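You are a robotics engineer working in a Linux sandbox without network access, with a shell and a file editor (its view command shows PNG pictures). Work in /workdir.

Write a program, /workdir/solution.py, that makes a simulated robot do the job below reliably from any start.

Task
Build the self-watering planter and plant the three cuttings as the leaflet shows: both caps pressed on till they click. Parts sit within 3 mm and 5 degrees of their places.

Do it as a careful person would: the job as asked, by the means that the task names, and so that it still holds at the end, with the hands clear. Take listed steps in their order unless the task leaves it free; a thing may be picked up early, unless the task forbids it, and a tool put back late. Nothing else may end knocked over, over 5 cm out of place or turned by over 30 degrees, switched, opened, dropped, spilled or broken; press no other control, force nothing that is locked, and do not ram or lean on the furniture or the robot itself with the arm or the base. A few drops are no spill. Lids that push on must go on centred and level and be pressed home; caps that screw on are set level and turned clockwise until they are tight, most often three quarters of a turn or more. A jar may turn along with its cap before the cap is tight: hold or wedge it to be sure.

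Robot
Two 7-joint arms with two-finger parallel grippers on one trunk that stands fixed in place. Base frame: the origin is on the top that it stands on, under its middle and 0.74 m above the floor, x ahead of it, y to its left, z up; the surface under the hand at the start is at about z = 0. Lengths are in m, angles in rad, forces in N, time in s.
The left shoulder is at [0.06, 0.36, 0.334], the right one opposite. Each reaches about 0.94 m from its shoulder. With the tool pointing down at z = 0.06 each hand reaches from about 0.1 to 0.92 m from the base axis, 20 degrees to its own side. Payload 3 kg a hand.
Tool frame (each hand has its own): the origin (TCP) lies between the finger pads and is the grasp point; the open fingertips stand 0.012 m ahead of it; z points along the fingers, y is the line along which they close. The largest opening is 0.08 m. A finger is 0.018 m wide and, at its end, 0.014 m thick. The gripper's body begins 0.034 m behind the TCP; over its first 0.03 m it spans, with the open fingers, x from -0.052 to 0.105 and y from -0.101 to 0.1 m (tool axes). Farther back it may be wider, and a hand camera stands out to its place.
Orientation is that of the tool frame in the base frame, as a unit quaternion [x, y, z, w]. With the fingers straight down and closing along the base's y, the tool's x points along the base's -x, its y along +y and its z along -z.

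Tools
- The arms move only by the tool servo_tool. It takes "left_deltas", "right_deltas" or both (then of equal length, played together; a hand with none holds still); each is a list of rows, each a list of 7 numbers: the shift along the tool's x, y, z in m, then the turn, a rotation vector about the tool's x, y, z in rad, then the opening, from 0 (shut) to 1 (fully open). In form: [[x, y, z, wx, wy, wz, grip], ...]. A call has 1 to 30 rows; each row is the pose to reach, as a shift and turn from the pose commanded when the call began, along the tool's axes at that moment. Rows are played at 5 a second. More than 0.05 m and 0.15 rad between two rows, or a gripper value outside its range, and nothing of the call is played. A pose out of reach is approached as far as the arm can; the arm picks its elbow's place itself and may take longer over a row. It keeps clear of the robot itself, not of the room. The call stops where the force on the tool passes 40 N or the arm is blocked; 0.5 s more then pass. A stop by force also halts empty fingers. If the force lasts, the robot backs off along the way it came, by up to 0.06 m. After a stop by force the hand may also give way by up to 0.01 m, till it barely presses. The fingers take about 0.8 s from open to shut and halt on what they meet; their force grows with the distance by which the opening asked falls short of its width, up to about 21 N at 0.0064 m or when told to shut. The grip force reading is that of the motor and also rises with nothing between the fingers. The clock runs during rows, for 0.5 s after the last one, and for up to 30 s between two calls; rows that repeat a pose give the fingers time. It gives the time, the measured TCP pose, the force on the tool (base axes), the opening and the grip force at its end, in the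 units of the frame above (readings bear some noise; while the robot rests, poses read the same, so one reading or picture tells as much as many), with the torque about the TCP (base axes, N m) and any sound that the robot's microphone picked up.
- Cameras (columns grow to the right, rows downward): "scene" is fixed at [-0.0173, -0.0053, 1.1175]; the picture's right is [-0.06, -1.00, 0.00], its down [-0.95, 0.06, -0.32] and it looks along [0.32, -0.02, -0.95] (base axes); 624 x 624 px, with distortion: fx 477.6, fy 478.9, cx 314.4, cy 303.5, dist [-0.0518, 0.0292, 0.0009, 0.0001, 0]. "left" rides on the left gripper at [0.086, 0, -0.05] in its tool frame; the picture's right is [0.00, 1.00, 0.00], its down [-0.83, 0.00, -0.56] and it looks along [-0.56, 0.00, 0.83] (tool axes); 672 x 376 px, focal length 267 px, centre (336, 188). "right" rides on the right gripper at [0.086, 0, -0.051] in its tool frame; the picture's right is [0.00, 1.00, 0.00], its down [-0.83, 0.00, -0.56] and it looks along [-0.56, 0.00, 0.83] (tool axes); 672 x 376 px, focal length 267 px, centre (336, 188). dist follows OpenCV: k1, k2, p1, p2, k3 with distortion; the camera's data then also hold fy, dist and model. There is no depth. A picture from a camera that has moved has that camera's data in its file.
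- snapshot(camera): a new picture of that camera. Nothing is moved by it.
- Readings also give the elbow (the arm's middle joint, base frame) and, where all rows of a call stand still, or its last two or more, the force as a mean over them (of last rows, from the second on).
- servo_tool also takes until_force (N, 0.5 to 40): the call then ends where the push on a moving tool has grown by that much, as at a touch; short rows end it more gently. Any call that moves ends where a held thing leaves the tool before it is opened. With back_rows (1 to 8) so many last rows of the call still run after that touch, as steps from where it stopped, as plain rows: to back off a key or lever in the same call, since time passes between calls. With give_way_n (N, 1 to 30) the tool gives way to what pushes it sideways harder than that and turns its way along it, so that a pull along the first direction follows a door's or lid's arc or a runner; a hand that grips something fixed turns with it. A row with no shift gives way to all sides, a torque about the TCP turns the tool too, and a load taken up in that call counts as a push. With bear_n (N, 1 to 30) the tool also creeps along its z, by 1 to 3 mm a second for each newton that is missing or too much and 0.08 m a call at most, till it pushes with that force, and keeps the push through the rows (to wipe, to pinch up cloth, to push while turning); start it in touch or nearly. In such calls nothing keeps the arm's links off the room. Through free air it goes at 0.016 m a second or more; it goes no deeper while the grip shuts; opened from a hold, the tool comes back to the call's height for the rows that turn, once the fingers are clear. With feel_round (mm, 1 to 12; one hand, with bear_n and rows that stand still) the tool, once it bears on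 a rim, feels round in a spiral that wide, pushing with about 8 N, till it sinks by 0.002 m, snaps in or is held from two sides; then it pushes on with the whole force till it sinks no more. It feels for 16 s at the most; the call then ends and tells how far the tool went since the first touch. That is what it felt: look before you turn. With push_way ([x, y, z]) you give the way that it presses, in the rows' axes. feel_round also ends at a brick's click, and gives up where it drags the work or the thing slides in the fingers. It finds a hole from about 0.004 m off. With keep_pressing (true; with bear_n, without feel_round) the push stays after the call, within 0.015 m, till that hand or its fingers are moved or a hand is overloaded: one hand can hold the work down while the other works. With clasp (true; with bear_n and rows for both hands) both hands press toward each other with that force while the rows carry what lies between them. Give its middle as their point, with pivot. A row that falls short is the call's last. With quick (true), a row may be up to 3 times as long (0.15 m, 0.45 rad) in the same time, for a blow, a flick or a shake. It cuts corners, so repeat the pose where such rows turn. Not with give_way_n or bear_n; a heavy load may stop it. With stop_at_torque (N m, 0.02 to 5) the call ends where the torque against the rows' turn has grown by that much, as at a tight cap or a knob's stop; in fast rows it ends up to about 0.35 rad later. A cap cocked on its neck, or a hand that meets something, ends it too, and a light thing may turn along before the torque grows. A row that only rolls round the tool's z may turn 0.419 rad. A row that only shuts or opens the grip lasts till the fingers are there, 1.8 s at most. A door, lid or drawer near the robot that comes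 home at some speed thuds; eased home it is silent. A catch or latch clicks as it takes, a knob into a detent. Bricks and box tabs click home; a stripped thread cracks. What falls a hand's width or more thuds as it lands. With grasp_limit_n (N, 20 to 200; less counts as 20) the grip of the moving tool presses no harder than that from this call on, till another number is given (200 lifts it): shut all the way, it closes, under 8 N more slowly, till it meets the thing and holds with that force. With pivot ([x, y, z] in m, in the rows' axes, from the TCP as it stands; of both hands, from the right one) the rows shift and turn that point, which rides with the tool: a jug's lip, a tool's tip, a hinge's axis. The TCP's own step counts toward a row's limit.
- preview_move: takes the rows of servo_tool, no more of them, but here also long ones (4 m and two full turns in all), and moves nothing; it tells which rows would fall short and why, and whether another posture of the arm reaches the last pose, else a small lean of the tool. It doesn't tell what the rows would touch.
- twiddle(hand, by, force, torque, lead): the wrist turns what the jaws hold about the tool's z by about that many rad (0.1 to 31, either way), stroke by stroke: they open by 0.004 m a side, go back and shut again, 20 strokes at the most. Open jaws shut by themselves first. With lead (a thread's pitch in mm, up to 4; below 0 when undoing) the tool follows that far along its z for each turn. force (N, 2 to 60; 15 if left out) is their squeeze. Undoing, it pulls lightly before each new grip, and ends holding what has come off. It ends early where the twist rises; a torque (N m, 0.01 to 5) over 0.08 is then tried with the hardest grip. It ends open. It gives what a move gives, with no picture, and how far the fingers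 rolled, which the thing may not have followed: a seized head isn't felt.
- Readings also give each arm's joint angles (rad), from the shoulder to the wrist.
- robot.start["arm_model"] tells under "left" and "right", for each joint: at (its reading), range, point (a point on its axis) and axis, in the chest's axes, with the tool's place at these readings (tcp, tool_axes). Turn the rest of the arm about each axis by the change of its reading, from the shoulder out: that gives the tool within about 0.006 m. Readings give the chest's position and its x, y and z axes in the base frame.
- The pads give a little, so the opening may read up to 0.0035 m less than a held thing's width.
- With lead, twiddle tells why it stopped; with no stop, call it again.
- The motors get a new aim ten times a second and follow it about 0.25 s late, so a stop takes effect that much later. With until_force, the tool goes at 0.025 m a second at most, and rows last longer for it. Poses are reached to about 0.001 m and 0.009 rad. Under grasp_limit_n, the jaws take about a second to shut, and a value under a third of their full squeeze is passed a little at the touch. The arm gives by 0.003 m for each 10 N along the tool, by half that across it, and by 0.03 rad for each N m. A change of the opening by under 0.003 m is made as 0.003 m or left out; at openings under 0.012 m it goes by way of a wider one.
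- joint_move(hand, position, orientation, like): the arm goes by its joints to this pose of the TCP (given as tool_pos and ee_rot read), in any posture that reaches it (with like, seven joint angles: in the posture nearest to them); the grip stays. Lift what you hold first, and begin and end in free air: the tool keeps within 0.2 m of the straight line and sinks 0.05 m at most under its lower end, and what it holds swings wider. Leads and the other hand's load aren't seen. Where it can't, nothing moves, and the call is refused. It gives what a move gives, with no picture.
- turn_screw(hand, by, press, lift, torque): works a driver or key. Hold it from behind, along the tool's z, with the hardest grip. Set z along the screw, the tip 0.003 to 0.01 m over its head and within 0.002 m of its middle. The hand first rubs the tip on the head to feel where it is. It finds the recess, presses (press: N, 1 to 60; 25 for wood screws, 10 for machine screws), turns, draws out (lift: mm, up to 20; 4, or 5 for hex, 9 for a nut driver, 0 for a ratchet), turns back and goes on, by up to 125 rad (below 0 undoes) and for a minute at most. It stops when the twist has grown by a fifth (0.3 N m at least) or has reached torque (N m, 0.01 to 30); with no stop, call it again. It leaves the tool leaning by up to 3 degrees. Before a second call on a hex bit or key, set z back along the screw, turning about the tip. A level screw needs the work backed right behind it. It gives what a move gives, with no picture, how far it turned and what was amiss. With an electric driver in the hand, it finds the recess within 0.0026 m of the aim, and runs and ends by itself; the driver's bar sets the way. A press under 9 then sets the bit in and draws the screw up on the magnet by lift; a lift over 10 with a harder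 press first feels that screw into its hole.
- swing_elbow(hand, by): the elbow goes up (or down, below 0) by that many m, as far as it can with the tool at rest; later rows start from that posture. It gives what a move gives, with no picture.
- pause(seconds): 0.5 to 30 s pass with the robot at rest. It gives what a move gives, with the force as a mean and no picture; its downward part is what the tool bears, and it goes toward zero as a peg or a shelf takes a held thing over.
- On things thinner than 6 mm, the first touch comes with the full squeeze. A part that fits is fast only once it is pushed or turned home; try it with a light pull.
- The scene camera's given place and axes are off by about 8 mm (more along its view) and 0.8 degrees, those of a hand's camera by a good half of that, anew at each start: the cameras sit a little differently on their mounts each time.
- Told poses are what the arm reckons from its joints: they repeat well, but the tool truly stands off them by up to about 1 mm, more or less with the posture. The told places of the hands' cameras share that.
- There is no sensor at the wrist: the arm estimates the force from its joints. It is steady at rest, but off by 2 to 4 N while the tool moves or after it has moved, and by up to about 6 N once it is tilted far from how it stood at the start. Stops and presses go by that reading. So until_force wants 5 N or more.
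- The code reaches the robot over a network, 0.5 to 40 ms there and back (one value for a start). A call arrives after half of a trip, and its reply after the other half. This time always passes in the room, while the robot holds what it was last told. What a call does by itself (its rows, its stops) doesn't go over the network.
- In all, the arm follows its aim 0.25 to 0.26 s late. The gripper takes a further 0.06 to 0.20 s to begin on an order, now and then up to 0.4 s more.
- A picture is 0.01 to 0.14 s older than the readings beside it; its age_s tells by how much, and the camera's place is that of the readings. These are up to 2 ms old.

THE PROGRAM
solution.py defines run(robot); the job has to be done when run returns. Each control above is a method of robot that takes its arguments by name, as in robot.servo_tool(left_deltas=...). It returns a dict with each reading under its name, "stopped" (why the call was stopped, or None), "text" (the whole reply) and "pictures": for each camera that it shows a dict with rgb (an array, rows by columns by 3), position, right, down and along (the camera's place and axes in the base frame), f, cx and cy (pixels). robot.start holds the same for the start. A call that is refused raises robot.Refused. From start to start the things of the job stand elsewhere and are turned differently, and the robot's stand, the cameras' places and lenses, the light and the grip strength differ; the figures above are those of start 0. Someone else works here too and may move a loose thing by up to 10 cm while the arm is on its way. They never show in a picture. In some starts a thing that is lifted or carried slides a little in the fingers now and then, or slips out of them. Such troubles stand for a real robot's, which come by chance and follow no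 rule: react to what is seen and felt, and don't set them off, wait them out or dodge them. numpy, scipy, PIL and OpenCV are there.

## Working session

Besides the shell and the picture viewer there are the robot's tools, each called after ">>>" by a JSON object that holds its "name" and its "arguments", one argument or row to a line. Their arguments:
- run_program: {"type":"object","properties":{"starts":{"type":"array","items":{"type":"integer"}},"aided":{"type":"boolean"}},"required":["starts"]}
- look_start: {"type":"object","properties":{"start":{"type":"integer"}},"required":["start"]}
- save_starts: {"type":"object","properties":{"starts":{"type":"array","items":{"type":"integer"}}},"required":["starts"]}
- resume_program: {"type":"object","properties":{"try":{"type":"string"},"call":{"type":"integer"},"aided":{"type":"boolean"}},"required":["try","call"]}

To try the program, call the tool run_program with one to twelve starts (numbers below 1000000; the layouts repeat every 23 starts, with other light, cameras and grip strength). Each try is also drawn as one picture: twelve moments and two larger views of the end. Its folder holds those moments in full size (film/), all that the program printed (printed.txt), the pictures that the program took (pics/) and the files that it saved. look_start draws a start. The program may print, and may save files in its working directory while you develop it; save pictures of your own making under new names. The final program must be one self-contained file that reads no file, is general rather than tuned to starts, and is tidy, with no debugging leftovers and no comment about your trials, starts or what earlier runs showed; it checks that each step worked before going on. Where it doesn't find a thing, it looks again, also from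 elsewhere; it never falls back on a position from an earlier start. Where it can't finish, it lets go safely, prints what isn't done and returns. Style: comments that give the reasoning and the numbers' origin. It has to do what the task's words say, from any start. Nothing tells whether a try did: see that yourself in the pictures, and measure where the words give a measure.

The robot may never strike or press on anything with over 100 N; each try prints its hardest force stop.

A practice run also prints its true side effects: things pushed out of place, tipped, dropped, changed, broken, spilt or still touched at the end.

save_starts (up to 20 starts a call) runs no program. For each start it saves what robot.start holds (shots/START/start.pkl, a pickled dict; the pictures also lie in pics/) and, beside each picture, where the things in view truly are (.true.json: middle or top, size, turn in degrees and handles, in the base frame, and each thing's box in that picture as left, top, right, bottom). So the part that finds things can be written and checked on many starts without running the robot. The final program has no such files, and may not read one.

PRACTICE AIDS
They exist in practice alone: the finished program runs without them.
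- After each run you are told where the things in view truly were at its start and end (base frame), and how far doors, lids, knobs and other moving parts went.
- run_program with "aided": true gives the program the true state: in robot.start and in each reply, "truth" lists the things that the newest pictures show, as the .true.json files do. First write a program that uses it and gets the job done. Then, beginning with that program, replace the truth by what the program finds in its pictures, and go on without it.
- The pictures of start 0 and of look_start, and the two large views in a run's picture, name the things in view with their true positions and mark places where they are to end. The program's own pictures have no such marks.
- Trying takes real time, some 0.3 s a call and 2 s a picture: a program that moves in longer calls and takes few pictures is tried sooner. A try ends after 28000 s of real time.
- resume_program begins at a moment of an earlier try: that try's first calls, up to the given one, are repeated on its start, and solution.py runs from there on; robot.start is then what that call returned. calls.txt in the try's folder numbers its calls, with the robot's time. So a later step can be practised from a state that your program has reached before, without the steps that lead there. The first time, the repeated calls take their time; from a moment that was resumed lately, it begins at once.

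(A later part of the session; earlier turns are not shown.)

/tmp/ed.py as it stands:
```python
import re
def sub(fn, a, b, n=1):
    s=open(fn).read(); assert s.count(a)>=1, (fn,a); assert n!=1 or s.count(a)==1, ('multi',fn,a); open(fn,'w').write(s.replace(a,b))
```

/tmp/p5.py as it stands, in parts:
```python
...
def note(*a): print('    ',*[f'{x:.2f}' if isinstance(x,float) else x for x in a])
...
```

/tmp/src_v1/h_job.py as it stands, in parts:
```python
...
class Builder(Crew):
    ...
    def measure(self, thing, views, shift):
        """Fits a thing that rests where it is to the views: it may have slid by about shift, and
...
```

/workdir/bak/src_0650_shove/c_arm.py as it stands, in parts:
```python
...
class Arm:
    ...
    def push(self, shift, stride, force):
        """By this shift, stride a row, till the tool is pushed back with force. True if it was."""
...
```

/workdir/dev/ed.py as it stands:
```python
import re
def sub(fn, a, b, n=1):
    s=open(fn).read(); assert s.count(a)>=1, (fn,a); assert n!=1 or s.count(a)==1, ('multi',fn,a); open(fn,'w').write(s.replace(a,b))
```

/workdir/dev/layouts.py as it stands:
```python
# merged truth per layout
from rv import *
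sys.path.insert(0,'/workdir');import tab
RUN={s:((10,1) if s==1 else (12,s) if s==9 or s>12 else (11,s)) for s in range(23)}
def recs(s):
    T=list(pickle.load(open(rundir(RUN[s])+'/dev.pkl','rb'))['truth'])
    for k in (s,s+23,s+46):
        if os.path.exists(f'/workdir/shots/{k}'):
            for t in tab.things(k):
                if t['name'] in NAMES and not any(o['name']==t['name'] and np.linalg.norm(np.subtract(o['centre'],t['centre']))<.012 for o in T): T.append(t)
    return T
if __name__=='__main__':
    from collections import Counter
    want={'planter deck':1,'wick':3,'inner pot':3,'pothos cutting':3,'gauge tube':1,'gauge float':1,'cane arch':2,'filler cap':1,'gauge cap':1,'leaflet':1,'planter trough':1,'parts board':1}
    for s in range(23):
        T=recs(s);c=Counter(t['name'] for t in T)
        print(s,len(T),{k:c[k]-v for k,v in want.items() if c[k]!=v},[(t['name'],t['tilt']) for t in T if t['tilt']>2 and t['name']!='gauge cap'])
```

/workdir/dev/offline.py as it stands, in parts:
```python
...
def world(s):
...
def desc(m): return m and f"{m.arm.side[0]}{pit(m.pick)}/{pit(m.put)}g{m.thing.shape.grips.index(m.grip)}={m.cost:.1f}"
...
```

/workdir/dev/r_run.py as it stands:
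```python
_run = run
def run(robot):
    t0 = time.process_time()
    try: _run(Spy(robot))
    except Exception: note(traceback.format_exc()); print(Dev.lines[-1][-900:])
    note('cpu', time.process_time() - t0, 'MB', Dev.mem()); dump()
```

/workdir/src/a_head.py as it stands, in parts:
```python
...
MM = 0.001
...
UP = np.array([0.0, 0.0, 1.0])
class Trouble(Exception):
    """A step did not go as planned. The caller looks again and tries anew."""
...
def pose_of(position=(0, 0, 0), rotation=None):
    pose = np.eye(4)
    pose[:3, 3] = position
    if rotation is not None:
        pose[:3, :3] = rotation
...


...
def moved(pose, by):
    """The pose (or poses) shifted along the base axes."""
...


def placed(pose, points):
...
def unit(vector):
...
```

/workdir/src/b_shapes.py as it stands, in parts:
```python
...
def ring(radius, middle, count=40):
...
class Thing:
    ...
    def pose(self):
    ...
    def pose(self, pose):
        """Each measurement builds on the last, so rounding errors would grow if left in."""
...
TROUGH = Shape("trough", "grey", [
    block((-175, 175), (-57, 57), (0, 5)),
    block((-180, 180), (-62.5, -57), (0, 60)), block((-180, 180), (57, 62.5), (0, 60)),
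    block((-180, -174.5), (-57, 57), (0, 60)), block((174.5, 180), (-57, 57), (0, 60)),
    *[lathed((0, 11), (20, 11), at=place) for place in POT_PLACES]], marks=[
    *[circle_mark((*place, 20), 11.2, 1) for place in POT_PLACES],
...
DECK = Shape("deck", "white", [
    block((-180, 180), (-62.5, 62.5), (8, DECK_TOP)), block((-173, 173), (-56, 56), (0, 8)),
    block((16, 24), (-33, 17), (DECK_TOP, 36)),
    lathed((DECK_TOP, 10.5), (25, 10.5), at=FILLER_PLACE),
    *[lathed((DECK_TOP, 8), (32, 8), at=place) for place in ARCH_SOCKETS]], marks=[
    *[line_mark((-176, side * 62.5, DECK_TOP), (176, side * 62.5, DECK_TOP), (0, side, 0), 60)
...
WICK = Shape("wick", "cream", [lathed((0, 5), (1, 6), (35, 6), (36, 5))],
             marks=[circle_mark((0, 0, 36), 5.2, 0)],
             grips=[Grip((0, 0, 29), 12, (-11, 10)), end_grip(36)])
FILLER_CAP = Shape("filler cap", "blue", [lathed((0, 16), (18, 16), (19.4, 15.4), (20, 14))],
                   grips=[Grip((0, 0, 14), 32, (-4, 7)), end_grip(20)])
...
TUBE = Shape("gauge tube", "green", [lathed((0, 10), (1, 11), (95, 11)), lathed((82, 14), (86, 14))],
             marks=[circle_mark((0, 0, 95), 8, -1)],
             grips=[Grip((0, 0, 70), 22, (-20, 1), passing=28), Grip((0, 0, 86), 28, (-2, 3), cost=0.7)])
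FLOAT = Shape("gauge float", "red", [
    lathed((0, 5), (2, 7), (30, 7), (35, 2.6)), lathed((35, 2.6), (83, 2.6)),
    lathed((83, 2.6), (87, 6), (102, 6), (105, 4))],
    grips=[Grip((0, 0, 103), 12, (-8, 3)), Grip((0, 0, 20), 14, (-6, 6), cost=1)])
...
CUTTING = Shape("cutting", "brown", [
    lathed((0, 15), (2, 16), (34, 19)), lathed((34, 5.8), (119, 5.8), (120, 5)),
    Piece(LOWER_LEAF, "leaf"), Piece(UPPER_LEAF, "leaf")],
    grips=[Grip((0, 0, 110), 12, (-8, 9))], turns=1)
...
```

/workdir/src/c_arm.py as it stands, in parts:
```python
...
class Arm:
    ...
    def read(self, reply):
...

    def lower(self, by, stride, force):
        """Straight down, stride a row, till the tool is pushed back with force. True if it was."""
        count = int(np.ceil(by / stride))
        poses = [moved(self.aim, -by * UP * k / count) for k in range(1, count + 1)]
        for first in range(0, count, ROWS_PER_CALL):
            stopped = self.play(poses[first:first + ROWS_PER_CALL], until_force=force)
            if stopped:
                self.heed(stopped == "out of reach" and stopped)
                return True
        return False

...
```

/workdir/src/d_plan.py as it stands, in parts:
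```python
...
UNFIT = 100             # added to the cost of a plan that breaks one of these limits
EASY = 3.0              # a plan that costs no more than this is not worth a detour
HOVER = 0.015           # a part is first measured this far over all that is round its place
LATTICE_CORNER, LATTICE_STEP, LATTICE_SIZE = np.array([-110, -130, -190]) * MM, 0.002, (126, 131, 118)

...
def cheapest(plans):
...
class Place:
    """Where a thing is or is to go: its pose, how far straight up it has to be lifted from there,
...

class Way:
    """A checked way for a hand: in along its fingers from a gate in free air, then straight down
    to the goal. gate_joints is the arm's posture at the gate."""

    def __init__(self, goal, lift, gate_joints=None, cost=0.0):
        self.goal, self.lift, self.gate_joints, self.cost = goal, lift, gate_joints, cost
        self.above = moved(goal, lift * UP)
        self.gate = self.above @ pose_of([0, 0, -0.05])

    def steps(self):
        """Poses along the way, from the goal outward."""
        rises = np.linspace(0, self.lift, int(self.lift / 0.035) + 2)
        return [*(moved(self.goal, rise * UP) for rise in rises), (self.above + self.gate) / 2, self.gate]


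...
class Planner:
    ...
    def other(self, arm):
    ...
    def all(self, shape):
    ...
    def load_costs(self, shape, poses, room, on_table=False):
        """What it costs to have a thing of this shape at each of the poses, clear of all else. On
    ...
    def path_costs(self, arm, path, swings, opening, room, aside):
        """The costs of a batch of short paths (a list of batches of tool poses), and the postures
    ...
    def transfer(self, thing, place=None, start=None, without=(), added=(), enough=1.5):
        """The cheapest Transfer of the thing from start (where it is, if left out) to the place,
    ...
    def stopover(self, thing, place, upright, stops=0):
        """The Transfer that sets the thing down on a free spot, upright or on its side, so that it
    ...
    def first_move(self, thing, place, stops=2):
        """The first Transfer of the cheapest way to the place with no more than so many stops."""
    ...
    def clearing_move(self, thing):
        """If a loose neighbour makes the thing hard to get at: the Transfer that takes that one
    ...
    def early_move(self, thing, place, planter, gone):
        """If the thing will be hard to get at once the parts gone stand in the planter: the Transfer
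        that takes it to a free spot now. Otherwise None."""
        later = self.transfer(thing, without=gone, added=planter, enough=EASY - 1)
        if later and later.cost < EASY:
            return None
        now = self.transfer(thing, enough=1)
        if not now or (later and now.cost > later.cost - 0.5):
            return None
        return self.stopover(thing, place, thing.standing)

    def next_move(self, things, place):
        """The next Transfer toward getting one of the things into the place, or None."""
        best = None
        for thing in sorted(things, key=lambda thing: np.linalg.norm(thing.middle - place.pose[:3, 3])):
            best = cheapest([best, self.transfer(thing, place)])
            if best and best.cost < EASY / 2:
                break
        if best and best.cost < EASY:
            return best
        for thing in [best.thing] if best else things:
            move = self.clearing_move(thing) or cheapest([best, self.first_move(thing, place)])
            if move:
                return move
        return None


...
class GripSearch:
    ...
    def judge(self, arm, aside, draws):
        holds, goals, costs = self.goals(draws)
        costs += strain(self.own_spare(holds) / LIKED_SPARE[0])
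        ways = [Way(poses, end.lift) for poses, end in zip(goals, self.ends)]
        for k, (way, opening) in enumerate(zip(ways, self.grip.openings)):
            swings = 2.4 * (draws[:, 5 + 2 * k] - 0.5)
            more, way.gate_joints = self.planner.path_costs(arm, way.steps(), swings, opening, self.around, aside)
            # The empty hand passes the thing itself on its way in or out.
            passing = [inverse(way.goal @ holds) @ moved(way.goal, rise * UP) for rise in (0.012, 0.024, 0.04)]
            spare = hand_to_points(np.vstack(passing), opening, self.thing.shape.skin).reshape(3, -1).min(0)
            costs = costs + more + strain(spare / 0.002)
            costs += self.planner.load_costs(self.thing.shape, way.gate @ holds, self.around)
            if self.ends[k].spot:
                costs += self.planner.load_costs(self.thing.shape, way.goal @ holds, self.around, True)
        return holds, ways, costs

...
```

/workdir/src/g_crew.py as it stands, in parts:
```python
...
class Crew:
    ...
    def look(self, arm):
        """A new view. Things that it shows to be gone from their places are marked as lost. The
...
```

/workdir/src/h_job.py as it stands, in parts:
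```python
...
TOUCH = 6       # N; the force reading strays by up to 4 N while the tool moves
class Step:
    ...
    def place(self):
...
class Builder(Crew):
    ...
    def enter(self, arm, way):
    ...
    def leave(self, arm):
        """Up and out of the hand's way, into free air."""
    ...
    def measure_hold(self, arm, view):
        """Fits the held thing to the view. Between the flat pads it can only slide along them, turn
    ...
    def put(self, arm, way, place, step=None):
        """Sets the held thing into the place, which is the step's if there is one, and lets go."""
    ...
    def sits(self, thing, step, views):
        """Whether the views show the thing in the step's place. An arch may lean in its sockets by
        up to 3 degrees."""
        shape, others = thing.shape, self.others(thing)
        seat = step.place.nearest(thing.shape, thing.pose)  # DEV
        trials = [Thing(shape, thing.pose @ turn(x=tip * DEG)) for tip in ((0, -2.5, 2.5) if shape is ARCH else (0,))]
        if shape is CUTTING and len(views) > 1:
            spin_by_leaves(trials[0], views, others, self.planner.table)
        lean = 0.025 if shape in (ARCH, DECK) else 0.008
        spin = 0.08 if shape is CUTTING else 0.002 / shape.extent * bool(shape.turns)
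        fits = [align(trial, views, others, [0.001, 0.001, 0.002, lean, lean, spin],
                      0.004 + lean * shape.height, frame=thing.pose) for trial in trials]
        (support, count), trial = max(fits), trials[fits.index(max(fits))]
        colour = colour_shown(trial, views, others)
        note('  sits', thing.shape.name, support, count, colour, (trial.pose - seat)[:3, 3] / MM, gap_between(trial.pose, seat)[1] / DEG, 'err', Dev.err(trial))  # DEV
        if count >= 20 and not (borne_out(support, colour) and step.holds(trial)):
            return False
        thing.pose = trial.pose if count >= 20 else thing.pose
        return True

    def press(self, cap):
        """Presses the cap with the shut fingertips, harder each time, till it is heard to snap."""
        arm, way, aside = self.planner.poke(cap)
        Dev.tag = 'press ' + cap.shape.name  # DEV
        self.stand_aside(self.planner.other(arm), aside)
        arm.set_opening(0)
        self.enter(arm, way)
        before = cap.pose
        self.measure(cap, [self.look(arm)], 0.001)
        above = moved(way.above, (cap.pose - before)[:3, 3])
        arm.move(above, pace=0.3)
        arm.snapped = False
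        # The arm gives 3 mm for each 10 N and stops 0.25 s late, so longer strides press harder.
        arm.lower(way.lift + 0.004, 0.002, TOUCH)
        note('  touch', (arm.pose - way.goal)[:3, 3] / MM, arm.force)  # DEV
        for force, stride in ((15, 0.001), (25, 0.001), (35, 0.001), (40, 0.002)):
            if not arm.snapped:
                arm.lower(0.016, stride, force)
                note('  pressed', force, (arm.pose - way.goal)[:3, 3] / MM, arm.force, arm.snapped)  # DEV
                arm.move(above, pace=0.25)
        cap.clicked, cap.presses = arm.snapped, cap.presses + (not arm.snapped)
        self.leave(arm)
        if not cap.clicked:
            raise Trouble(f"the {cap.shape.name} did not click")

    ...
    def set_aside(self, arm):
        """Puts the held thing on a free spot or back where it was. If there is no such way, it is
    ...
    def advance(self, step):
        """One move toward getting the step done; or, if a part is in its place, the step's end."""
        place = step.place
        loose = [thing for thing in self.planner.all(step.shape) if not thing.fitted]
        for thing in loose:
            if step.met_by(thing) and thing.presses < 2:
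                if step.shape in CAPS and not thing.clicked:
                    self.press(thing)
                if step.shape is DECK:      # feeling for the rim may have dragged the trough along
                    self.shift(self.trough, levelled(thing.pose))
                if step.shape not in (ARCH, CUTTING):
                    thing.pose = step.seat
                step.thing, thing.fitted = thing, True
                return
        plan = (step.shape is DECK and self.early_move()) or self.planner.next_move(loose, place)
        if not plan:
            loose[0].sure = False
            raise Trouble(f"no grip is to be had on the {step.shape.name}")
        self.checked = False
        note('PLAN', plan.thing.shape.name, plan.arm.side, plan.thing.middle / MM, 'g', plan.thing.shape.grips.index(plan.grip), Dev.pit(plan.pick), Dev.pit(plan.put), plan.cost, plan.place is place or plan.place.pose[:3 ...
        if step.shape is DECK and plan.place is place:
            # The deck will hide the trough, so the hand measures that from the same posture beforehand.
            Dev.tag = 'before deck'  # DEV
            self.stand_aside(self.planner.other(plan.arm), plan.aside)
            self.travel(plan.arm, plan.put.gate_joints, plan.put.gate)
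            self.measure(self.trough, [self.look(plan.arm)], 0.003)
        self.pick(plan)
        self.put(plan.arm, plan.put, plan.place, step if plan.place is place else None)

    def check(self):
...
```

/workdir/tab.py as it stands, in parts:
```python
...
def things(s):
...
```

```bash
cd /workdir
ls runs/029_start70/film | head -20; cat dev/why2.py; cat dev/offline.py | head -60
```

```text
00_0s.png
01_34s.png
02_69s.png
03_153s.png
04_216s.png
05_319s.png
06_468s.png
07_656s.png
08_927s.png
09_1179s.png
10_1380s.png
11_1614s.png
from offline import *
NM='hand link fix mov j1 j2 j3 j4 j5 j6 j7'.split()
def explain(P,m):
    out=[]
    room=P.room([m.thing])
    for way,op in zip((m.pick,m.put),m.grip.openings):
        q=way.gate_joints;sh=[]
        for pose in way.steps()[::-1]:
            q=m.arm.solve(pose,q)[0][0]
            sh.append(np.r_[P.spare(m.arm,q[None],op,room,m.aside)[0]/MM,(m.arm.slack(q)-LEAST_SLACK)*100])
        sh=np.array(sh);out.append(' '.join(f'{n}={sh[:,k].min():.0f}@{sh[:,k].argmin()}' for k,n in enumerate(NM) if sh[:,k].min()<20)+f' q={q.round(1)}')
    return ' | '.join(out)
if __name__=='__main__':
  for a in sys.argv[1:]:
    s,x,y=map(int,a.split(','));P=world(s);t=min(P.things,key=lambda t:np.linalg.norm(t.middle[:2]-np.array([x,y])*MM))
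    for k in range(6):
        t0=time.time();m=P.transfer(t);print(a,t.shape.name,desc(m),m and (m.aside[0].round(2),explain(P,m).split('|')[0]),f'{time.time()-t0:.1f}s',flush=True)
from layouts import *
class FR: pass
def world(s):
    T=[thing_of(t) for t in recs(s)]
    has=lambda sh:[t for t in T if t.shape is sh]
    A=has(ARCH)
    if not has(BOARD):
        p=A[0].pose.copy();p[:3,3]=(A[0].pose[:3,3]+A[1].pose[:3,3])/2*[1,1,0];T.append(Thing(BOARD,p@pose_of([0,-.085,0])))
    yt=round((has(BOARD)[0].pose[1,3]+.345)/.1)*.1
    if not has(TROUGH): T.append(Thing(TROUGH,pose_of([.245 if s==9 else .295,yt,0])@turn(z=-90*DEG)))
    if not has(LEAFLET): T.append(Thing(LEAFLET,pose_of([.665,yt-.03,0])@turn(z=-90*DEG)))
    r=FR();r.start=pickle.load(open(f'/workdir/shots/{s}/start.pkl','rb'))
    arms=[Arm(r,'left'),Arm(r,'right')];P=Planner(arms);P.things=T
    P.table=np.array([[-.1,yt-.645],[.727 if s==9 else .777,yt+.665]]);P.fence=P.table+[[-.35,-.15],[.025,.15]]
    for a in arms:a.joints=P.rest(a)
    return P
def pit(w): return round(np.degrees(np.arccos(-w.goal[2,2]))*np.sign(w.goal[2,0]+1e-9))
def desc(m): return m and f"{m.arm.side[0]}{pit(m.pick)}/{pit(m.put)}g{m.thing.shape.grips.index(m.grip)}={m.cost:.1f}"
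if __name__=='__main__':
  for a in sys.argv[1:]:
    s,x,y=map(int,a.split(','));P=world(s);t=min(P.things,key=lambda t:np.linalg.norm(t.middle[:2]-np.array([x,y])*MM));out=[]
    for k in range(3): t0=time.time();m=P.transfer(t);out+=[desc(m),f'{time.time()-t0:.1f}s']
    print(a,t.shape.name,*out,flush=True)
```

View /workdir/runs/029_start70/film.png

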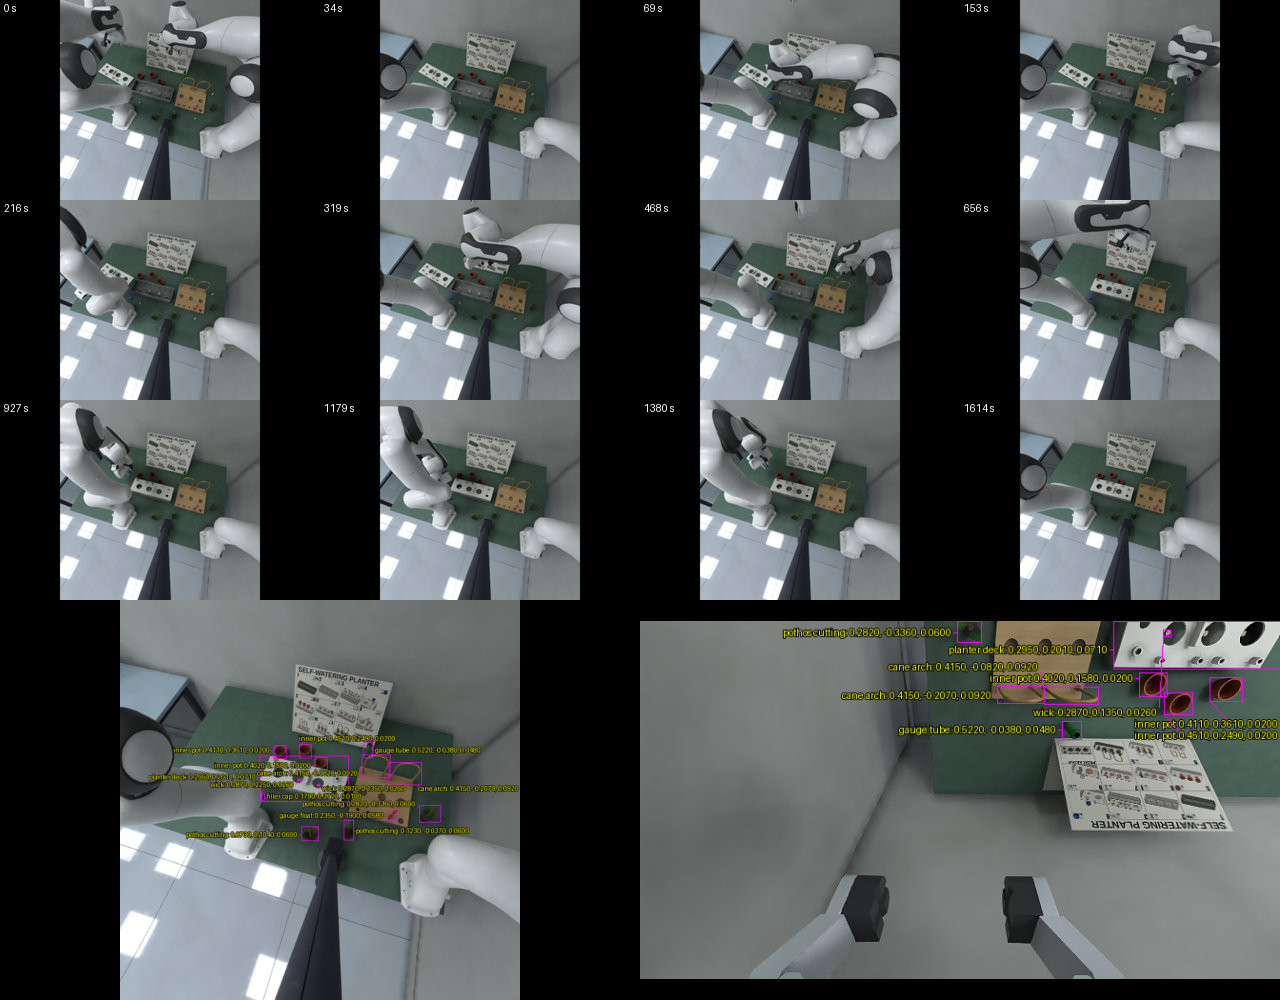

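```bash
cd /workdir && export OMP_NUM_THREADS=1 && cat > /tmp/p1.py <<'E'
from offline import *
P=world(1)
for t in P.things: print(t.shape.name,(t.middle/MM).round(0),end='; ')
print()
cap=P.all(FILLER_CAP)[0];p0=cap.pose.copy()
deck=P.all(DECK)[0];tr=P.all(TROUGH)[0];deck.pose=tr.pose@pose_of([0,0,.053]);deck.fitted=True
for w in P.all(WICK): P.things.remove(w)
for x in (165,180,195,210,230):
    o=[]
    for y in (250,280,310,340,372,400,420,440,460,480):
        if x>210 and y<400: o.append('   -   ');continue
        cap.pose=pose_of([x*MM,y*MM,0]);m=P.transfer(cap);o.append(f'{y}:{m.arm.side[0]}{m.cost:.1f}' if m else f'{y}:none')
    print(x,*o,flush=True)
cap.pose=p0
for sh in (TUBE,FLOAT):
    st=P.all(sh)[0]
    for xy in ((179,338),(172,340),(179,406),(190,404),(180,420)):
        m=P.transfer(st,Place(pose_of([xy[0]*MM,xy[1]*MM,.004]),.03,0));print(sh.name,xy,desc(m),flush=True)
E
time ./py /tmp/p1.py
```

```text
leaflet [660. 148. 132.]; trough [295. 200.  30.]; deck [372. 606.  18.]; wick [158. 268.  18.]; pot [412. 361.  20.]; cutting [ 282. -336.   60.]; wick [ 412. -324.   18.]; pot [451. 249.  20.]; cutting [ 73. 104.  60.]; wick [ 154. -206.   18.]; pot [402. 158.  20.]; cutting [123. -37.  60.]; gauge tube [522. -38.  48.]; gauge float [ 235. -190.   58.]; cane arch [415. -83.  92.]; cane arch [ 415. -208.   92.]; filler cap [179. 372.  10.]; gauge cap [113. 641.  15.]; parts board [ 330. -145.   15.]; 
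165 250:none 280:none 310:none 340:none 372:none 400:r14.5 420:l6.2 440:l2.6 460:l1.1 480:l0.4
180 250:r12.8 280:none 310:none 340:none 372:none 400:r8.8 420:l3.1 440:l1.4 460:l0.6 480:l0.3
195 250:r6.5 280:none 310:none 340:none 372:none 400:l4.9 420:l1.5 440:l0.8 460:l0.4 480:l0.3
210 250:r8.6 280:none 310:none 340:none 372:none 400:l3.2 420:l1.1 440:l0.5 460:l0.3 480:l0.3
230    -       -       -       -       -    400:l1.7 420:l0.7 440:l0.4 460:l0.3 480:l0.3
gauge tube (179, 338) r-30/-30g1=2.9
gauge tube (172, 340) r50/50g1=5.5
gauge tube (179, 406) r-28/-28g1=3.5
gauge tube (190, 404) r-27/-27g1=2.3
gauge tube (180, 420) r-33/-33g1=4.1
gauge float (179, 338) r49/49g0=1.8
gauge float (172, 340) r54/54g0=3.0
gauge float (179, 406) l58/58g0=1.4
gauge float (190, 404) l52/52g0=1.4
gauge float (180, 420) l62/62g0=1.1
real	3m46.022s
user	3m40.321s
sys	0m0.462s
```

```bash
cd /workdir && for f in runs/02[1-8]_start*/log.txt; do grep -H "PLAN" $f | sed -E 's/.*runs\/([0-9a-z_]+)\/log.txt:/\1 /' | awk '{for(i=1;i<=NF;i++) if($i ~ /^p-?[0-9]+y/ && $(i+1) !~ /^p/){ if($(i+1)>5) print $0; }}' ; done | cut -c1-150; grep -n "PLAN\|TROUBLE" runs/022_start1/log.txt | cut -c1-150 | head -14
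```

```text
021_start15 [378s #257] PLAN wick right [ 173.9 -423.1   18. ] g 0 p50y9 p50y-147 6.77 [396. 257.   0.]
021_start3 [358s #242] PLAN wick left [ 156.4 -267.9   18. ] g 0 p-36y-170 p-36y-175 5.20 True
021_start9 [733s #412] PLAN wick left [ 101.1 -242.3   18. ] g 0 p-32y-100 p-32y-83 9.11 True
022_start1 [449s #278] PLAN wick right [157.3 268.7  18. ] g 0 p-26y112 p-26y163 8.10 True
022_start10 [441s #299] PLAN pot right [180.5 271.7  20. ] g 0 p-21y147 p-21y55 5.13 [ 684. -227.    0.]
022_start12 [453s #302] PLAN wick left [ 255.8 -195.6   17. ] g 0 p-13y81 p37y-69 9.86 [383.5 499.8   6. ]
022_start12 [534s #339] PLAN wick left [391.  483.2   6. ] g 0 p49y-69 p-41y-178 5.80 True
022_start16 [783s #525] PLAN gauge cap right [151.1 240.   15. ] g 0 p-29y122 p-29y115 6.56 [481.  319.7  15.1]
022_start20 [760s #511] PLAN gauge cap left [210.3 589.3  15. ] g 0 p15y47 p93y-88 5.35 True
024_start24 [674s #406] PLAN filler cap right [178.9 372.1  10. ] g 0 p-27y169 p-27y151 15.11 [ 561. -190.    0.]
024_start30 [516s #331] PLAN wick left [ 146.4 -267.6   18. ] g 0 p-27y-169 p-27y-173 6.55 True
024_start30 [564s #342] PLAN wick left [ 147. -267.   18.] g 0 p-28y-172 p-28y-176 7.90 True
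024_start30 [600s #348] PLAN wick left [ 146.8 -267.2   18. ] g 0 p-26y-171 p-26y-175 10.07 True
024_start32 [388s #261] PLAN wick left [ 101.8 -241.8   18. ] g 0 p-26y-116 p-26y-169 5.66 True
024_start32 [430s #271] PLAN wick left [ 101.4 -242.9   18. ] g 0 p-26y-116 p-26y-88 7.86 True
024_start32 [465s #281] PLAN wick left [ 101.3 -243.    18. ] g 0 p-25y-113 p-25y-170 10.12 True
024_start38 [344s #243] PLAN wick left [ 171.4 -424.1   18. ] g 0 p-30y-171 p-30y170 7.05 True
026_start45 [380s #260] PLAN wick left [330.6 -10.4   6. ] g 0 p-0y-80 p-0y118 9.85 [ 544.5 -205.1    6.1]
026_start53 [490s #309] PLAN wick right [ 144.8 -269.    18. ] g 0 p55y77 p55y-138 5.14 [ 553. -401.    0.]
026_start61 [365s #252] PLAN wick left [ 172.2 -423.4   18. ] g 0 p-28y-171 p-28y-176 6.75 True
028_start62 [760s #517] PLAN gauge cap right [151.8 238.4  15. ] g 0 p-24y122 p-24y65 5.57 [453.9 316.8  15. ]
028_start68 [389s #267] PLAN wick left [330.9 -10.3   6. ] g 0 p3y-80 p3y-77 7.26 [ 548.9 -186.5    6. ]
114:[308s #204] PLAN wick right [ 411.9 -322.2   18. ] g 0 p12y-47 p12y1 0.35 True
137:[377s #237] PLAN wick left [ 154.4 -204.1   18. ] g 0 p-21y-144 p-21y177 1.53 True
155:[449s #278] PLAN wick right [157.3 268.7  18. ] g 0 p-26y112 p-26y163 8.10 True
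177:[533s #316] PLAN deck left [371.6 607.5  18. ] g 0 p30y165 p30y0 0.22 True
199:[595s #353] TROUBLE no grip is to be had on the filler cap
211:[644s #370] TROUBLE no grip is to be had on the filler cap
224:[697s #389] TROUBLE no grip is to be had on the filler cap
241:[751s #409] TROUBLE no grip is to be had on the filler cap
253:[802s #428] TROUBLE no grip is to be had on the filler cap
266:[868s #452] TROUBLE no grip is to be had on the filler cap
279:[924s #473] TROUBLE no grip is to be had on the filler cap
297:[978s #496] TROUBLE no grip is to be had on the filler cap
319:    note('TROUBLE', trouble); Dev.trouble()  # DEV
```

```bash
cd /workdir && cat > /tmp/e4.py <<'E'
from ed import sub
f='/workdir/src/c_arm.py'
sub(f,'''    def lower(self, by, stride, force):
        """Straight down, stride a row, till the tool is pushed back with force. True if it was."""
        count = int(np.ceil(by / stride))
        poses = [moved(self.aim, -by * UP * k / count) for k in range(1, count + 1)]
''','''    def creep(self, shift, stride, force):
        """Along the shift, stride a row, till the tool is pushed back with force. True if it was."""
        count = int(np.ceil(np.linalg.norm(shift) / stride))
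        poses = [moved(self.aim, shift * k / count) for k in range(1, count + 1)]
''')
sub(f,'''                return True
        return False

    def swing(''','''                return True
        return False

    def lower(self, by, stride, force):
        return self.creep(-by * UP, stride, force)

    def swing(''')
f='/workdir/src/d_plan.py'
sub(f,'''EASY = 3.0              # a plan that costs no more than this is not worth a detour
''','''EASY = 3.0              # a plan that costs no more than this is not worth a detour
DOUBTFUL = 12.0         # one that costs more than this is likely to fail
''')
sub(f,'''class Way:
''','''class Push(Place):
    """Where an upright stick hangs just over the table and just behind a thing, to push that along
    by shift."""

    def __init__(self, stick, thing, shift):
        self.stick, self.thing, self.shift = stick, thing, shift
        corners = placed(thing.pose, thing.shape.corners)
        behind = ((corners - thing.middle) @ unit(shift)).min() - stick.shape.radius - 0.002
        foot = thing.middle * [1, 1, 0] + behind * unit(shift) + 0.004 * UP
        super().__init__(pose_of(foot), corners[:, 2].max() + HOVER, 0)


class Way:
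''')
sub(f,'''            more, way.gate_joints = self.planner.path_costs(arm, way.steps(), swings, opening, self.around, aside)
''','''            beyond = [moved(way.goal, self.ends[k].shift)] if isinstance(self.ends[k], Push) else []
            more, way.gate_joints = self.planner.path_costs(
                arm, beyond + way.steps(), swings, opening, self.around, aside)
''')
sub(f,'''        if not now or (later and now.cost > later.cost - 0.5):
            return None
        return self.stopover(thing, place, thing.standing)
''','''        if not now or now.cost > (later.cost - 0.5 if later else DOUBTFUL):
            return None
        return self.stopover(thing, place, thing.standing)

    def pushing_move(self, thing):
        """Close to an arm's foot there may be no room for a hand, yet enough for a stick. The
        Transfer that takes a tall part to a Push, after which the thing is easy to take; or None.
        Round things slide off each other, so a push is no longer than 60 mm."""
        sticks = [other for shape in (TUBE, CUTTING) for other in self.all(shape)
                  if other.standing and not (other.fitted or other is thing)]
        room, moves = self.room([thing]), []
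        for shift in ring(0.06, [0, 0, 0], 12) if sticks else ():
            lane = np.array([moved(thing.pose, share * shift) for share in (0.25, 0.5, 0.75, 1)])
            free = self.load_costs(thing.shape, lane, room, True).max() < UNFIT
            onward = free and self.transfer(thing, start=Place(lane[-1]))
            move = onward and self.transfer(sticks[0], Push(sticks[0], thing, shift))
            if move:
                move.cost += onward.cost
                moves.append(move)
        return cheapest(moves)
''')
sub(f,'''            move = self.clearing_move(thing) or cheapest([best, self.first_move(thing, place)])
            if move:
''','''            move = self.clearing_move(thing) or cheapest([best, self.first_move(thing, place)])
            if not move or move.cost > DOUBTFUL:
                move = cheapest([move, self.pushing_move(thing)])
            if move:
''')
sub(f,'''            if self.ends[k].spot:
''','''            if self.ends[k].spot or beyond:
''')
f='/workdir/src/h_job.py'
sub(f,'''    def press(self, cap):
''','''    def push(self, arm, way, place):
        """Pushes a thing along with the held stick, and puts the stick away."""
        thing = place.thing
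        self.enter(arm, way)
        arm.move(way.above, pace=0.5)
        Dev.tag = 'push ' + thing.shape.name  # DEV
        view = self.look(arm)
        self.measure_hold(arm, view)
        if thing.lost or not self.measure(thing, [view], 0.002):
            thing.lost = True
            raise Trouble(f"the {thing.shape.name} is not where it was")
        goal = moved(way.goal, (Push(arm.load, thing, place.shift).pose - way.goal @ arm.hold)[:3, 3])
        arm.move(moved(goal, way.lift * UP), pace=0.25)
        thing.sure = thing.set_here = False     # it is looked for round the push's end
        if not arm.lower(way.lift, 0.003, TOUCH):
            arm.creep(place.shift, 0.003, TOUCH)
            thing.pose = moved(thing.pose, 0.9 * (arm.pose - goal)[:3, 3] * [1, 1, 0])
            note('  pushed', (arm.pose - goal)[:3, 3] / MM, arm.force)  # DEV
            arm.move(goal, pace=0.25)
            self.look(arm)  # DEV
        self.leave(arm)
        self.set_aside(arm)

    def press(self, cap):
''')
sub(f,'''        self.put(plan.arm, plan.put, plan.place, step if plan.place is place else None)
''','''        if isinstance(plan.place, Push):
            self.push(plan.arm, plan.put, plan.place)
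        else:
            self.put(plan.arm, plan.put, plan.place, step if plan.place is place else None)
''')
E
./py /tmp/e4.py; sed -i 's/self.stick, self.thing, self.shift = stick, thing, shift/self.thing, self.shift = thing, shift/' src/d_plan.py; ./build dev/r_run.py; export OMP_NUM_THREADS=1; cat > /tmp/p2.py <<'E'
from offline import *
P=world(1)
cap=P.all(FILLER_CAP)[0]
deck=P.all(DECK)[0];tr=P.all(TROUGH)[0];tr.fitted=True
for w in P.all(WICK): P.things.remove(w)
deck.pose=tr.pose@pose_of([0,0,.053]);deck.fitted=True
for k in range(3):
    t0=time.time();m=P.pushing_move(cap);print(desc(m),m and (m.place.shift/MM).round(),m and (m.place.pose[:3,3]/MM).round(),time.time()-t0,flush=True)
E
head -12 dev/layouts.py; time ./py /tmp/p2.py
```

```text
2567 solution.py
# merged truth per layout
from rv import *
sys.path.insert(0,'/workdir');import tab
RUN={s:((10,1) if s==1 else (12,s) if s==9 or s>12 else (11,s)) for s in range(23)}
def recs(s):
    T=list(pickle.load(open(rundir(RUN[s])+'/dev.pkl','rb'))['truth'])
    for k in (s,s+23,s+46):
        if os.path.exists(f'/workdir/shots/{k}'):
            for t in tab.things(k):
                if t['name'] in NAMES and not any(o['name']==t['name'] and np.linalg.norm(np.subtract(o['centre'],t['centre']))<.012 for o in T): T.append(t)
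    return T
if __name__=='__main__':
r-29/-29g1=7.3 [ 0. 60.  0.] [179. 340.   4.] 54.708904504776
r45/45g1=8.6 [ 0. 60.  0.] [179. 340.   4.] 55.05673050880432
r45/45g1=8.9 [ 0. 60.  0.] [179. 340.   4.] 44.29485869407654
real	2m34.921s
user	2m34.489s
sys	0m0.220s
```

```bash
cd /workdir && cat > /tmp/e5.py <<'E'
from ed import sub
f='/workdir/src/d_plan.py'
sub(f,'''            if self.ends[k].spot or beyond:
''','''            if self.ends[k].spot:
''')
s=open(f).read()
a=s.index('    def pushing_move');b=s.index('    def next_move')
s=s[:a]+'''    def pushing_move(self, thing):
        """Close to an arm's foot there may be no room for a hand, yet enough for the gauge tube. The
        Transfer that takes the tube to a Push after which the thing can be gripped; or None. Round
        things slide off each other, so a push is no longer than 60 mm."""
        tube, moves = self.all(TUBE)[0], []
        if tube.fitted or tube is thing or not tube.standing:
            return None
        room = self.room([thing, tube])
        for shift in ring(0.06, [0, 0, 0], 12):
            push = Push(thing, shift)
            lane = np.array([moved(thing.pose, share * shift) for share in (0.25, 0.5, 0.75, 1)])
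            free = max(*self.load_costs(thing.shape, lane, room, True),
                       *self.load_costs(TUBE, push.pose[None], room, True)) < UNFIT
            onward = free and self.transfer(thing, start=Place(lane[-1]))
            move = onward and self.transfer(tube, push)
            if move:
                move.cost += onward.cost
                moves.append(move)
        return cheapest(moves)

'''+s[b:]
a=s.index('class Push(Place)');b=s.index('class Way:')
s=s[:a]+'''class Push(Place):
    """Where the gauge tube hangs upright just over the table and just behind a thing, to push that
    along by shift."""

    def __init__(self, thing, shift):
        self.thing, self.shift = thing, shift
        corners = placed(thing.pose, thing.shape.corners)
        behind = ((corners - thing.middle) @ unit(shift)).min() - TUBE.radius - 0.002
        foot = thing.middle * [1, 1, 0] + behind * unit(shift) + 0.004 * UP
        super().__init__(pose_of(foot), corners[:, 2].max() + HOVER, 0)


'''+s[b:]
open(f,'w').write(s)
f='/workdir/src/h_job.py'
sub(f,'Push(arm.load, thing, place.shift)','Push(thing, place.shift)')
sub(f,'''"""Pushes a thing along with the held stick, and puts the stick away."""''','''"""Pushes a thing along with the held tube, and puts the tube away."""''')
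E
./py /tmp/e5.py; ./build dev/r_run.py; export OMP_NUM_THREADS=1;  time ./py /tmp/p2.py; grep -n "time\b\|calls" runs/024_start24/calls.txt | head -3; grep "PLAN" runs/024_start24/log.txt | cut -c1-140
```

```text
2570 solution.py
r-29/-29g1=5.9 [ 0. 60.  0.] [179. 340.   4.] 49.47530150413513
r-29/-29g1=5.9 [ 0. 60.  0.] [179. 340.   4.] 46.50231170654297
l49/49g1=8.1 [ 0. 60.  0.] [179. 340.   4.] 43.753474950790405
[437s #295] PLAN wick right [ 411.1 -323.6   18. ] g 0 p7y-44 p7y65 0.13 True
[517s #329] PLAN wick left [ 153.2 -205.8   18. ] g 0 p-19y-132 p-19y174 1.82 True
[584s #365] PLAN wick right [157.6 268.2  18. ] g 0 p-30y176 p-30y161 4.06 True
[674s #406] PLAN filler cap right [178.9 372.1  10. ] g 0 p-27y169 p-27y151 15.11 [ 561. -190.    0.]
[708s #413] PLAN deck left [371.7 605.7  18. ] g 0 p28y165 p28y-0 0.20 True
real	2m20.496s
user	2m20.193s
sys	0m0.200s
```

>>> {"name": "run_program", "arguments": {
  "starts": [93,116,139,78],
  "aided": true
}}

```text
start 93: the program ran to its end; ended at 683 s after 377 calls; force stops 0; side effects: planter tube is still touched; picture: runs/030_start93/film.png
truly, at the start (base frame, m): planter deck middle [0.372, 0.606, 0.018], turned 75.0 degrees; wick middle [0.158, 0.268, 0.018], turned -22.0 degrees; inner pot middle [0.411, 0.361, 0.02], turned 152.0 degrees; pothos cutting middle [0.282, -0.336, 0.06], turned 37.0 degrees; wick middle [0.412, -0.323, 0.018], turned 98.0 degrees; inner pot middle [0.451, 0.249, 0.02], turned 153.0 degrees; pothos cutting middle [0.073, 0.104, 0.06], turned 121.0 degrees; wick middle [0.154, -0.206, 0.018], turned -5.0 degrees; inner pot middle [0.402, 0.158, 0.02], turned -92.0 degrees; pothos cutting middle [0.123, -0.037, 0.06], turned -175.0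 degrees; gauge tube middle [0.522, -0.038, 0.048], turned -124.0 degrees; gauge float middle [0.235, -0.19, 0.058], turned -90.0 degrees; cane arch middle [0.415, -0.082, 0.092], turned -90.0 degrees; cane arch middle [0.415, -0.207, 0.092], turned -90.0 degrees; gauge cap middle [0.113, 0.641, 0.015], turned 63.0 degrees; leaflet middle [0.66, 0.148, 0.133], turned -90.0 degrees
truly, at the end (base frame, m): planter deck middle [0.295, 0.199, 0.071], turned -90.0 degrees; wick middle [0.286, 0.135, 0.026], turned 61.0 degrees; inner pot middle [0.411, 0.361, 0.02], turned 152.0 degrees; wick middle [0.287, 0.315, 0.026], turned -137.0 degrees; inner pot middle [0.451, 0.249, 0.02], turned 153.0 degrees; pothos cutting middle [0.073, 0.104, 0.06], turned 121.0 degrees; wick middle [0.287, 0.226, 0.026], turned -51.0 degrees; inner pot middle [0.402, 0.158, 0.02], turned -92.0 degrees; pothos cutting middle [0.123, -0.037, 0.06], turned -175.0 degrees; gauge tube middle [0.205, 0.338, 0.13], turned -93.0 degrees; gauge float middle [0.235, -0.19, 0.058], turned -90.0 degrees; filler cap middle [0.171, 0.424, 0.01], turned 91.0 degrees; gauge cap middle [0.113, 0.641, 0.015], turned 63.0 degrees; planter trough middle [0.295, 0.2, 0.03], turned -90.0 degrees
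Trouble: the right hand was stopped: out of reach.
[683s #377] Traceback (most recent call last):
  File "solution.py", line 2568, in run
    try: _run(Spy(robot))
         ~~~~^^^^^^^^^^^^
  File "solution.py", line 2489, in run
    builder.build()
    ~~~~~~~~~~~~~^^
  File "solution.py", line 2463, in build
    self.advance(step)
    ~~~~~~~~~~~~^^^^^^
  File "solution.py", line 2437, in advance
    self.push(plan.arm, plan.put, plan.place)
    ~~~~~~~~~^^^^^^^^^^^^^^^^^^^^^^^^^^^^^^^^
  File "solution.py", line 2312, in push
    self.set_aside(arm)
    ~~~~~~~~~~~~~~^^^^^
  File "solution.py", line 2346, in set_aside
    attitudes = [True] if thing.shape is DECK else [True] * (thing.standing and thing.shape.stands) + [False]
                                                   ~~~~~~~^~~~~~~~~~~~~~~~~~~~~~~~~~~~~~~~~~~~~~~~~
TypeError: can't multiply sequence by non-int of type 'numpy.bool'

start 116: the program ran to its end; ended at 625 s after 365 calls; force stops 0; side effects: planter tube is still touched; picture: runs/030_start116/film.png
truly, at the start (base frame, m): planter deck middle [0.372, 0.606, 0.018], turned 75.0 degrees; inner pot middle [0.412, 0.361, 0.02], turned 152.0 degrees; pothos cutting middle [0.282, -0.336, 0.06], turned 37.0 degrees; wick middle [0.412, -0.324, 0.018], turned 98.0 degrees; inner pot middle [0.451, 0.249, 0.02], turned 153.0 degrees; pothos cutting middle [0.073, 0.104, 0.06], turned 121.0 degrees; wick middle [0.154, -0.206, 0.018], turned -5.0 degrees; inner pot middle [0.402, 0.158, 0.02], turned -93.0 degrees; pothos cutting middle [0.123, -0.037, 0.06], turned -175.0 degrees; gauge tube middle [0.522, -0.038, 0.048], turned -124.0 degrees; gauge float middle [0.235, -0.19, 0.058], turned -90.0 degrees;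 cane arch middle [0.415, -0.083, 0.092], turned -90.0 degrees; cane arch middle [0.415, -0.208, 0.092], turned -90.0 degrees; gauge cap middle [0.113, 0.641, 0.015], turned 63.0 degrees; leaflet middle [0.66, 0.148, 0.133], turned -90.0 degrees; planter trough middle [0.295, 0.2, 0.03], turned -90.0 degrees
truly, at the end (base frame, m): planter deck middle [0.295, 0.2, 0.071], turned -90.0 degrees; wick middle [0.287, 0.135, 0.026], turned 121.0 degrees; inner pot middle [0.412, 0.361, 0.02], turned 152.0 degrees; pothos cutting middle [0.282, -0.336, 0.06], turned 37.0 degrees; wick middle [0.288, 0.315, 0.026], turned -176.0 degrees; pothos cutting middle [0.073, 0.104, 0.06], turned 121.0 degrees; wick middle [0.287, 0.225, 0.026], turned -49.0 degrees; inner pot middle [0.402, 0.158, 0.02], turned -93.0 degrees; pothos cutting middle [0.123, -0.037, 0.06], turned -175.0 degrees; gauge tube middle [0.216, 0.336, 0.121], turned -45.0 degrees; cane arch middle [0.415, -0.083, 0.092], turned -90.0 degrees; cane arch middle [0.415, -0.208, 0.092], turned -90.0 degrees; filler cap middle [0.181, 0.425, 0.01], turned 75.0 degrees; gauge cap middle [0.113, 0.641, 0.015], turned 63.0 degrees; planter trough middle [0.295, 0.2, 0.03], turned -90.0 degrees
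[625s #365] Traceback (most recent call last):
  File "solution.py", line 2568, in run
    try: _run(Spy(robot))
         ~~~~^^^^^^^^^^^^
  File "solution.py", line 2489, in run
    builder.build()
    ~~~~~~~~~~~~~^^
  File "solution.py", line 2463, in build
    self.advance(step)
    ~~~~~~~~~~~~^^^^^^
  File "solution.py", line 2437, in advance
    self.push(plan.arm, plan.put, plan.place)
    ~~~~~~~~~^^^^^^^^^^^^^^^^^^^^^^^^^^^^^^^^
  File "solution.py", line 2312, in push
    self.set_aside(arm)
    ~~~~~~~~~~~~~~^^^^^
  File "solution.py", line 2346, in set_aside
    attitudes = [True] if thing.shape is DECK else [True] * (thing.standing and thing.shape.stands) + [False]
                                                   ~~~~~~~^~~~~~~~~~~~~~~~~~~~~~~~~~~~~~~~~~~~~~~~~
TypeError: can't multiply sequence by non-int of type 'numpy.bool'

start 139: the program ran to its end; ended at 493 s after 340 calls; force stops 0; side effects: none; picture: runs/030_start139/film.png
truly, at the start (base frame, m): planter deck middle [0.372, 0.606, 0.018], turned 75.0 degrees; inner pot middle [0.412, 0.361, 0.02], turned 152.0 degrees; pothos cutting middle [0.282, -0.336, 0.06], turned 37.0 degrees; wick middle [0.412, -0.324, 0.018], turned 98.0 degrees; inner pot middle [0.451, 0.249, 0.02], turned 153.0 degrees; pothos cutting middle [0.073, 0.104, 0.06], turned 121.0 degrees; wick middle [0.154, -0.206, 0.018], turned -5.0 degrees; inner pot middle [0.402, 0.158, 0.02], turned -93.0 degrees; pothos cutting middle [0.123, -0.037, 0.06], turned -175.0 degrees; gauge tube middle [0.522, -0.038, 0.048], turned -124.0 degrees; gauge float middle [0.235, -0.19, 0.058], turned -90.0 degrees; cane arch middle [0.415, -0.083, 0.092], turned -90.0 degrees; cane arch middle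 [0.415, -0.208, 0.092], turned -90.0 degrees; filler cap middle [0.179, 0.372, 0.01], turned 86.0 degrees; gauge cap middle [0.113, 0.641, 0.015], turned 63.0 degrees; leaflet middle [0.66, 0.148, 0.133], turned -90.0 degrees
truly, at the end (base frame, m): planter deck middle [0.372, 0.606, 0.018], turned 75.0 degrees; inner pot middle [0.412, 0.361, 0.02], turned 152.0 degrees; pothos cutting middle [0.282, -0.336, 0.06], turned 37.0 degrees; wick middle [0.412, -0.324, 0.018], turned 98.0 degrees; inner pot middle [0.451, 0.249, 0.02], turned 153.0 degrees; pothos cutting middle [0.073, 0.104, 0.06], turned 121.0 degrees; wick middle [0.154, -0.206, 0.018], turned -5.0 degrees; inner pot middle [0.402, 0.158, 0.02], turned -93.0 degrees; pothos cutting middle [0.123, -0.037, 0.06], turned -175.0 degrees; gauge tube middle [0.522, -0.038, 0.048], turned -124.0 degrees; gauge float middle [0.235, -0.19, 0.058], turned -90.0 degrees; cane arch middle [0.415, -0.083, 0.092], turned -90.0 degrees; cane arch middle [0.415, -0.208, 0.092], turned -90.0 degrees; gauge cap middle [0.113, 0.641, 0.015], turned 63.0 degrees
Trouble: the cutting is not to be found.
Not done: wick, wick, wick, deck, filler cap, pot, pot, pot, gauge tube, gauge float, gauge cap, cane arch, cane arch, cutting, cutting, cutting.

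start 78: the program ran to its end; ended at 1528 s after 933 calls; force stops 0; side effects: none; picture: runs/030_start78/film.png
truly, at the start (base frame, m): planter deck middle [0.267, 0.208, 0.018], turned 5.0 degrees; wick middle [0.074, -0.091, 0.018], turned -134.0 degrees; inner pot middle [0.429, 0.045, 0.02], turned 109.0 degrees; pothos cutting middle [0.449, -0.445, 0.06], turned 91.0 degrees; wick middle [0.455, -0.544, 0.018], turned 55.0 degrees; inner pot middle [0.434, -0.054, 0.02], turned -18.0 degrees; wick middle [0.101, -0.242, 0.018], turned 147.0 degrees; inner pot middle [0.38, -0.207, 0.02], turned 85.0 degrees; pothos cutting middle [0.323, -0.624, 0.06], turned -57.0 degrees; gauge float middle [0.185, -0.49, 0.058], turned -90.0 degrees; cane arch middle [0.365, -0.382, 0.092], turned -90.0 degrees; cane arch middle [0.365, -0.507, 0.092], turned -90.0 degrees; filler cap middle [0.201, 0.336, 0.01], turned 166.0 degrees; gauge cap middle [0.282, 0.336, 0.015], turned 128.0 degrees; leaflet middle [0.599, -0.188, 0.133], turned -89.0 degrees; parts board middle [0.28, -0.445, 0.015], turned -90.0 degrees
truly, at the end (base frame, m): planter deck middle [0.245, -0.101, 0.071], turned -90.0 degrees; inner pot middle [0.236, 0.014, 0.06], turned 150.0 degrees; pothos cutting middle [0.234, -0.078, 0.104], turned -90.0 degrees; inner pot middle [0.236, -0.075, 0.06], turned -91.0 degrees; pothos cutting middle [0.235, 0.013, 0.104], turned -90.0 degrees; inner pot middle [0.236, -0.165, 0.06], turned 9.0 degrees; pothos cutting middle [0.236, -0.168, 0.104], turned -89.0 degrees; gauge tube middle [0.216, -0.241, 0.056], turned -38.0 degrees; gauge float middle [0.217, -0.241, 0.065], turned 23.0 degrees; cane arch middle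 [0.29, 0.004, 0.152], turned -90.0 degrees; cane arch middle [0.291, -0.136, 0.152], turned 90.0 degrees; filler cap middle [0.273, -0.241, 0.077], turned -162.0 degrees; gauge cap middle [0.216, -0.241, 0.114], turned -24.0 degrees
Trouble: something is not where it was.
The planter is built and planted.
```

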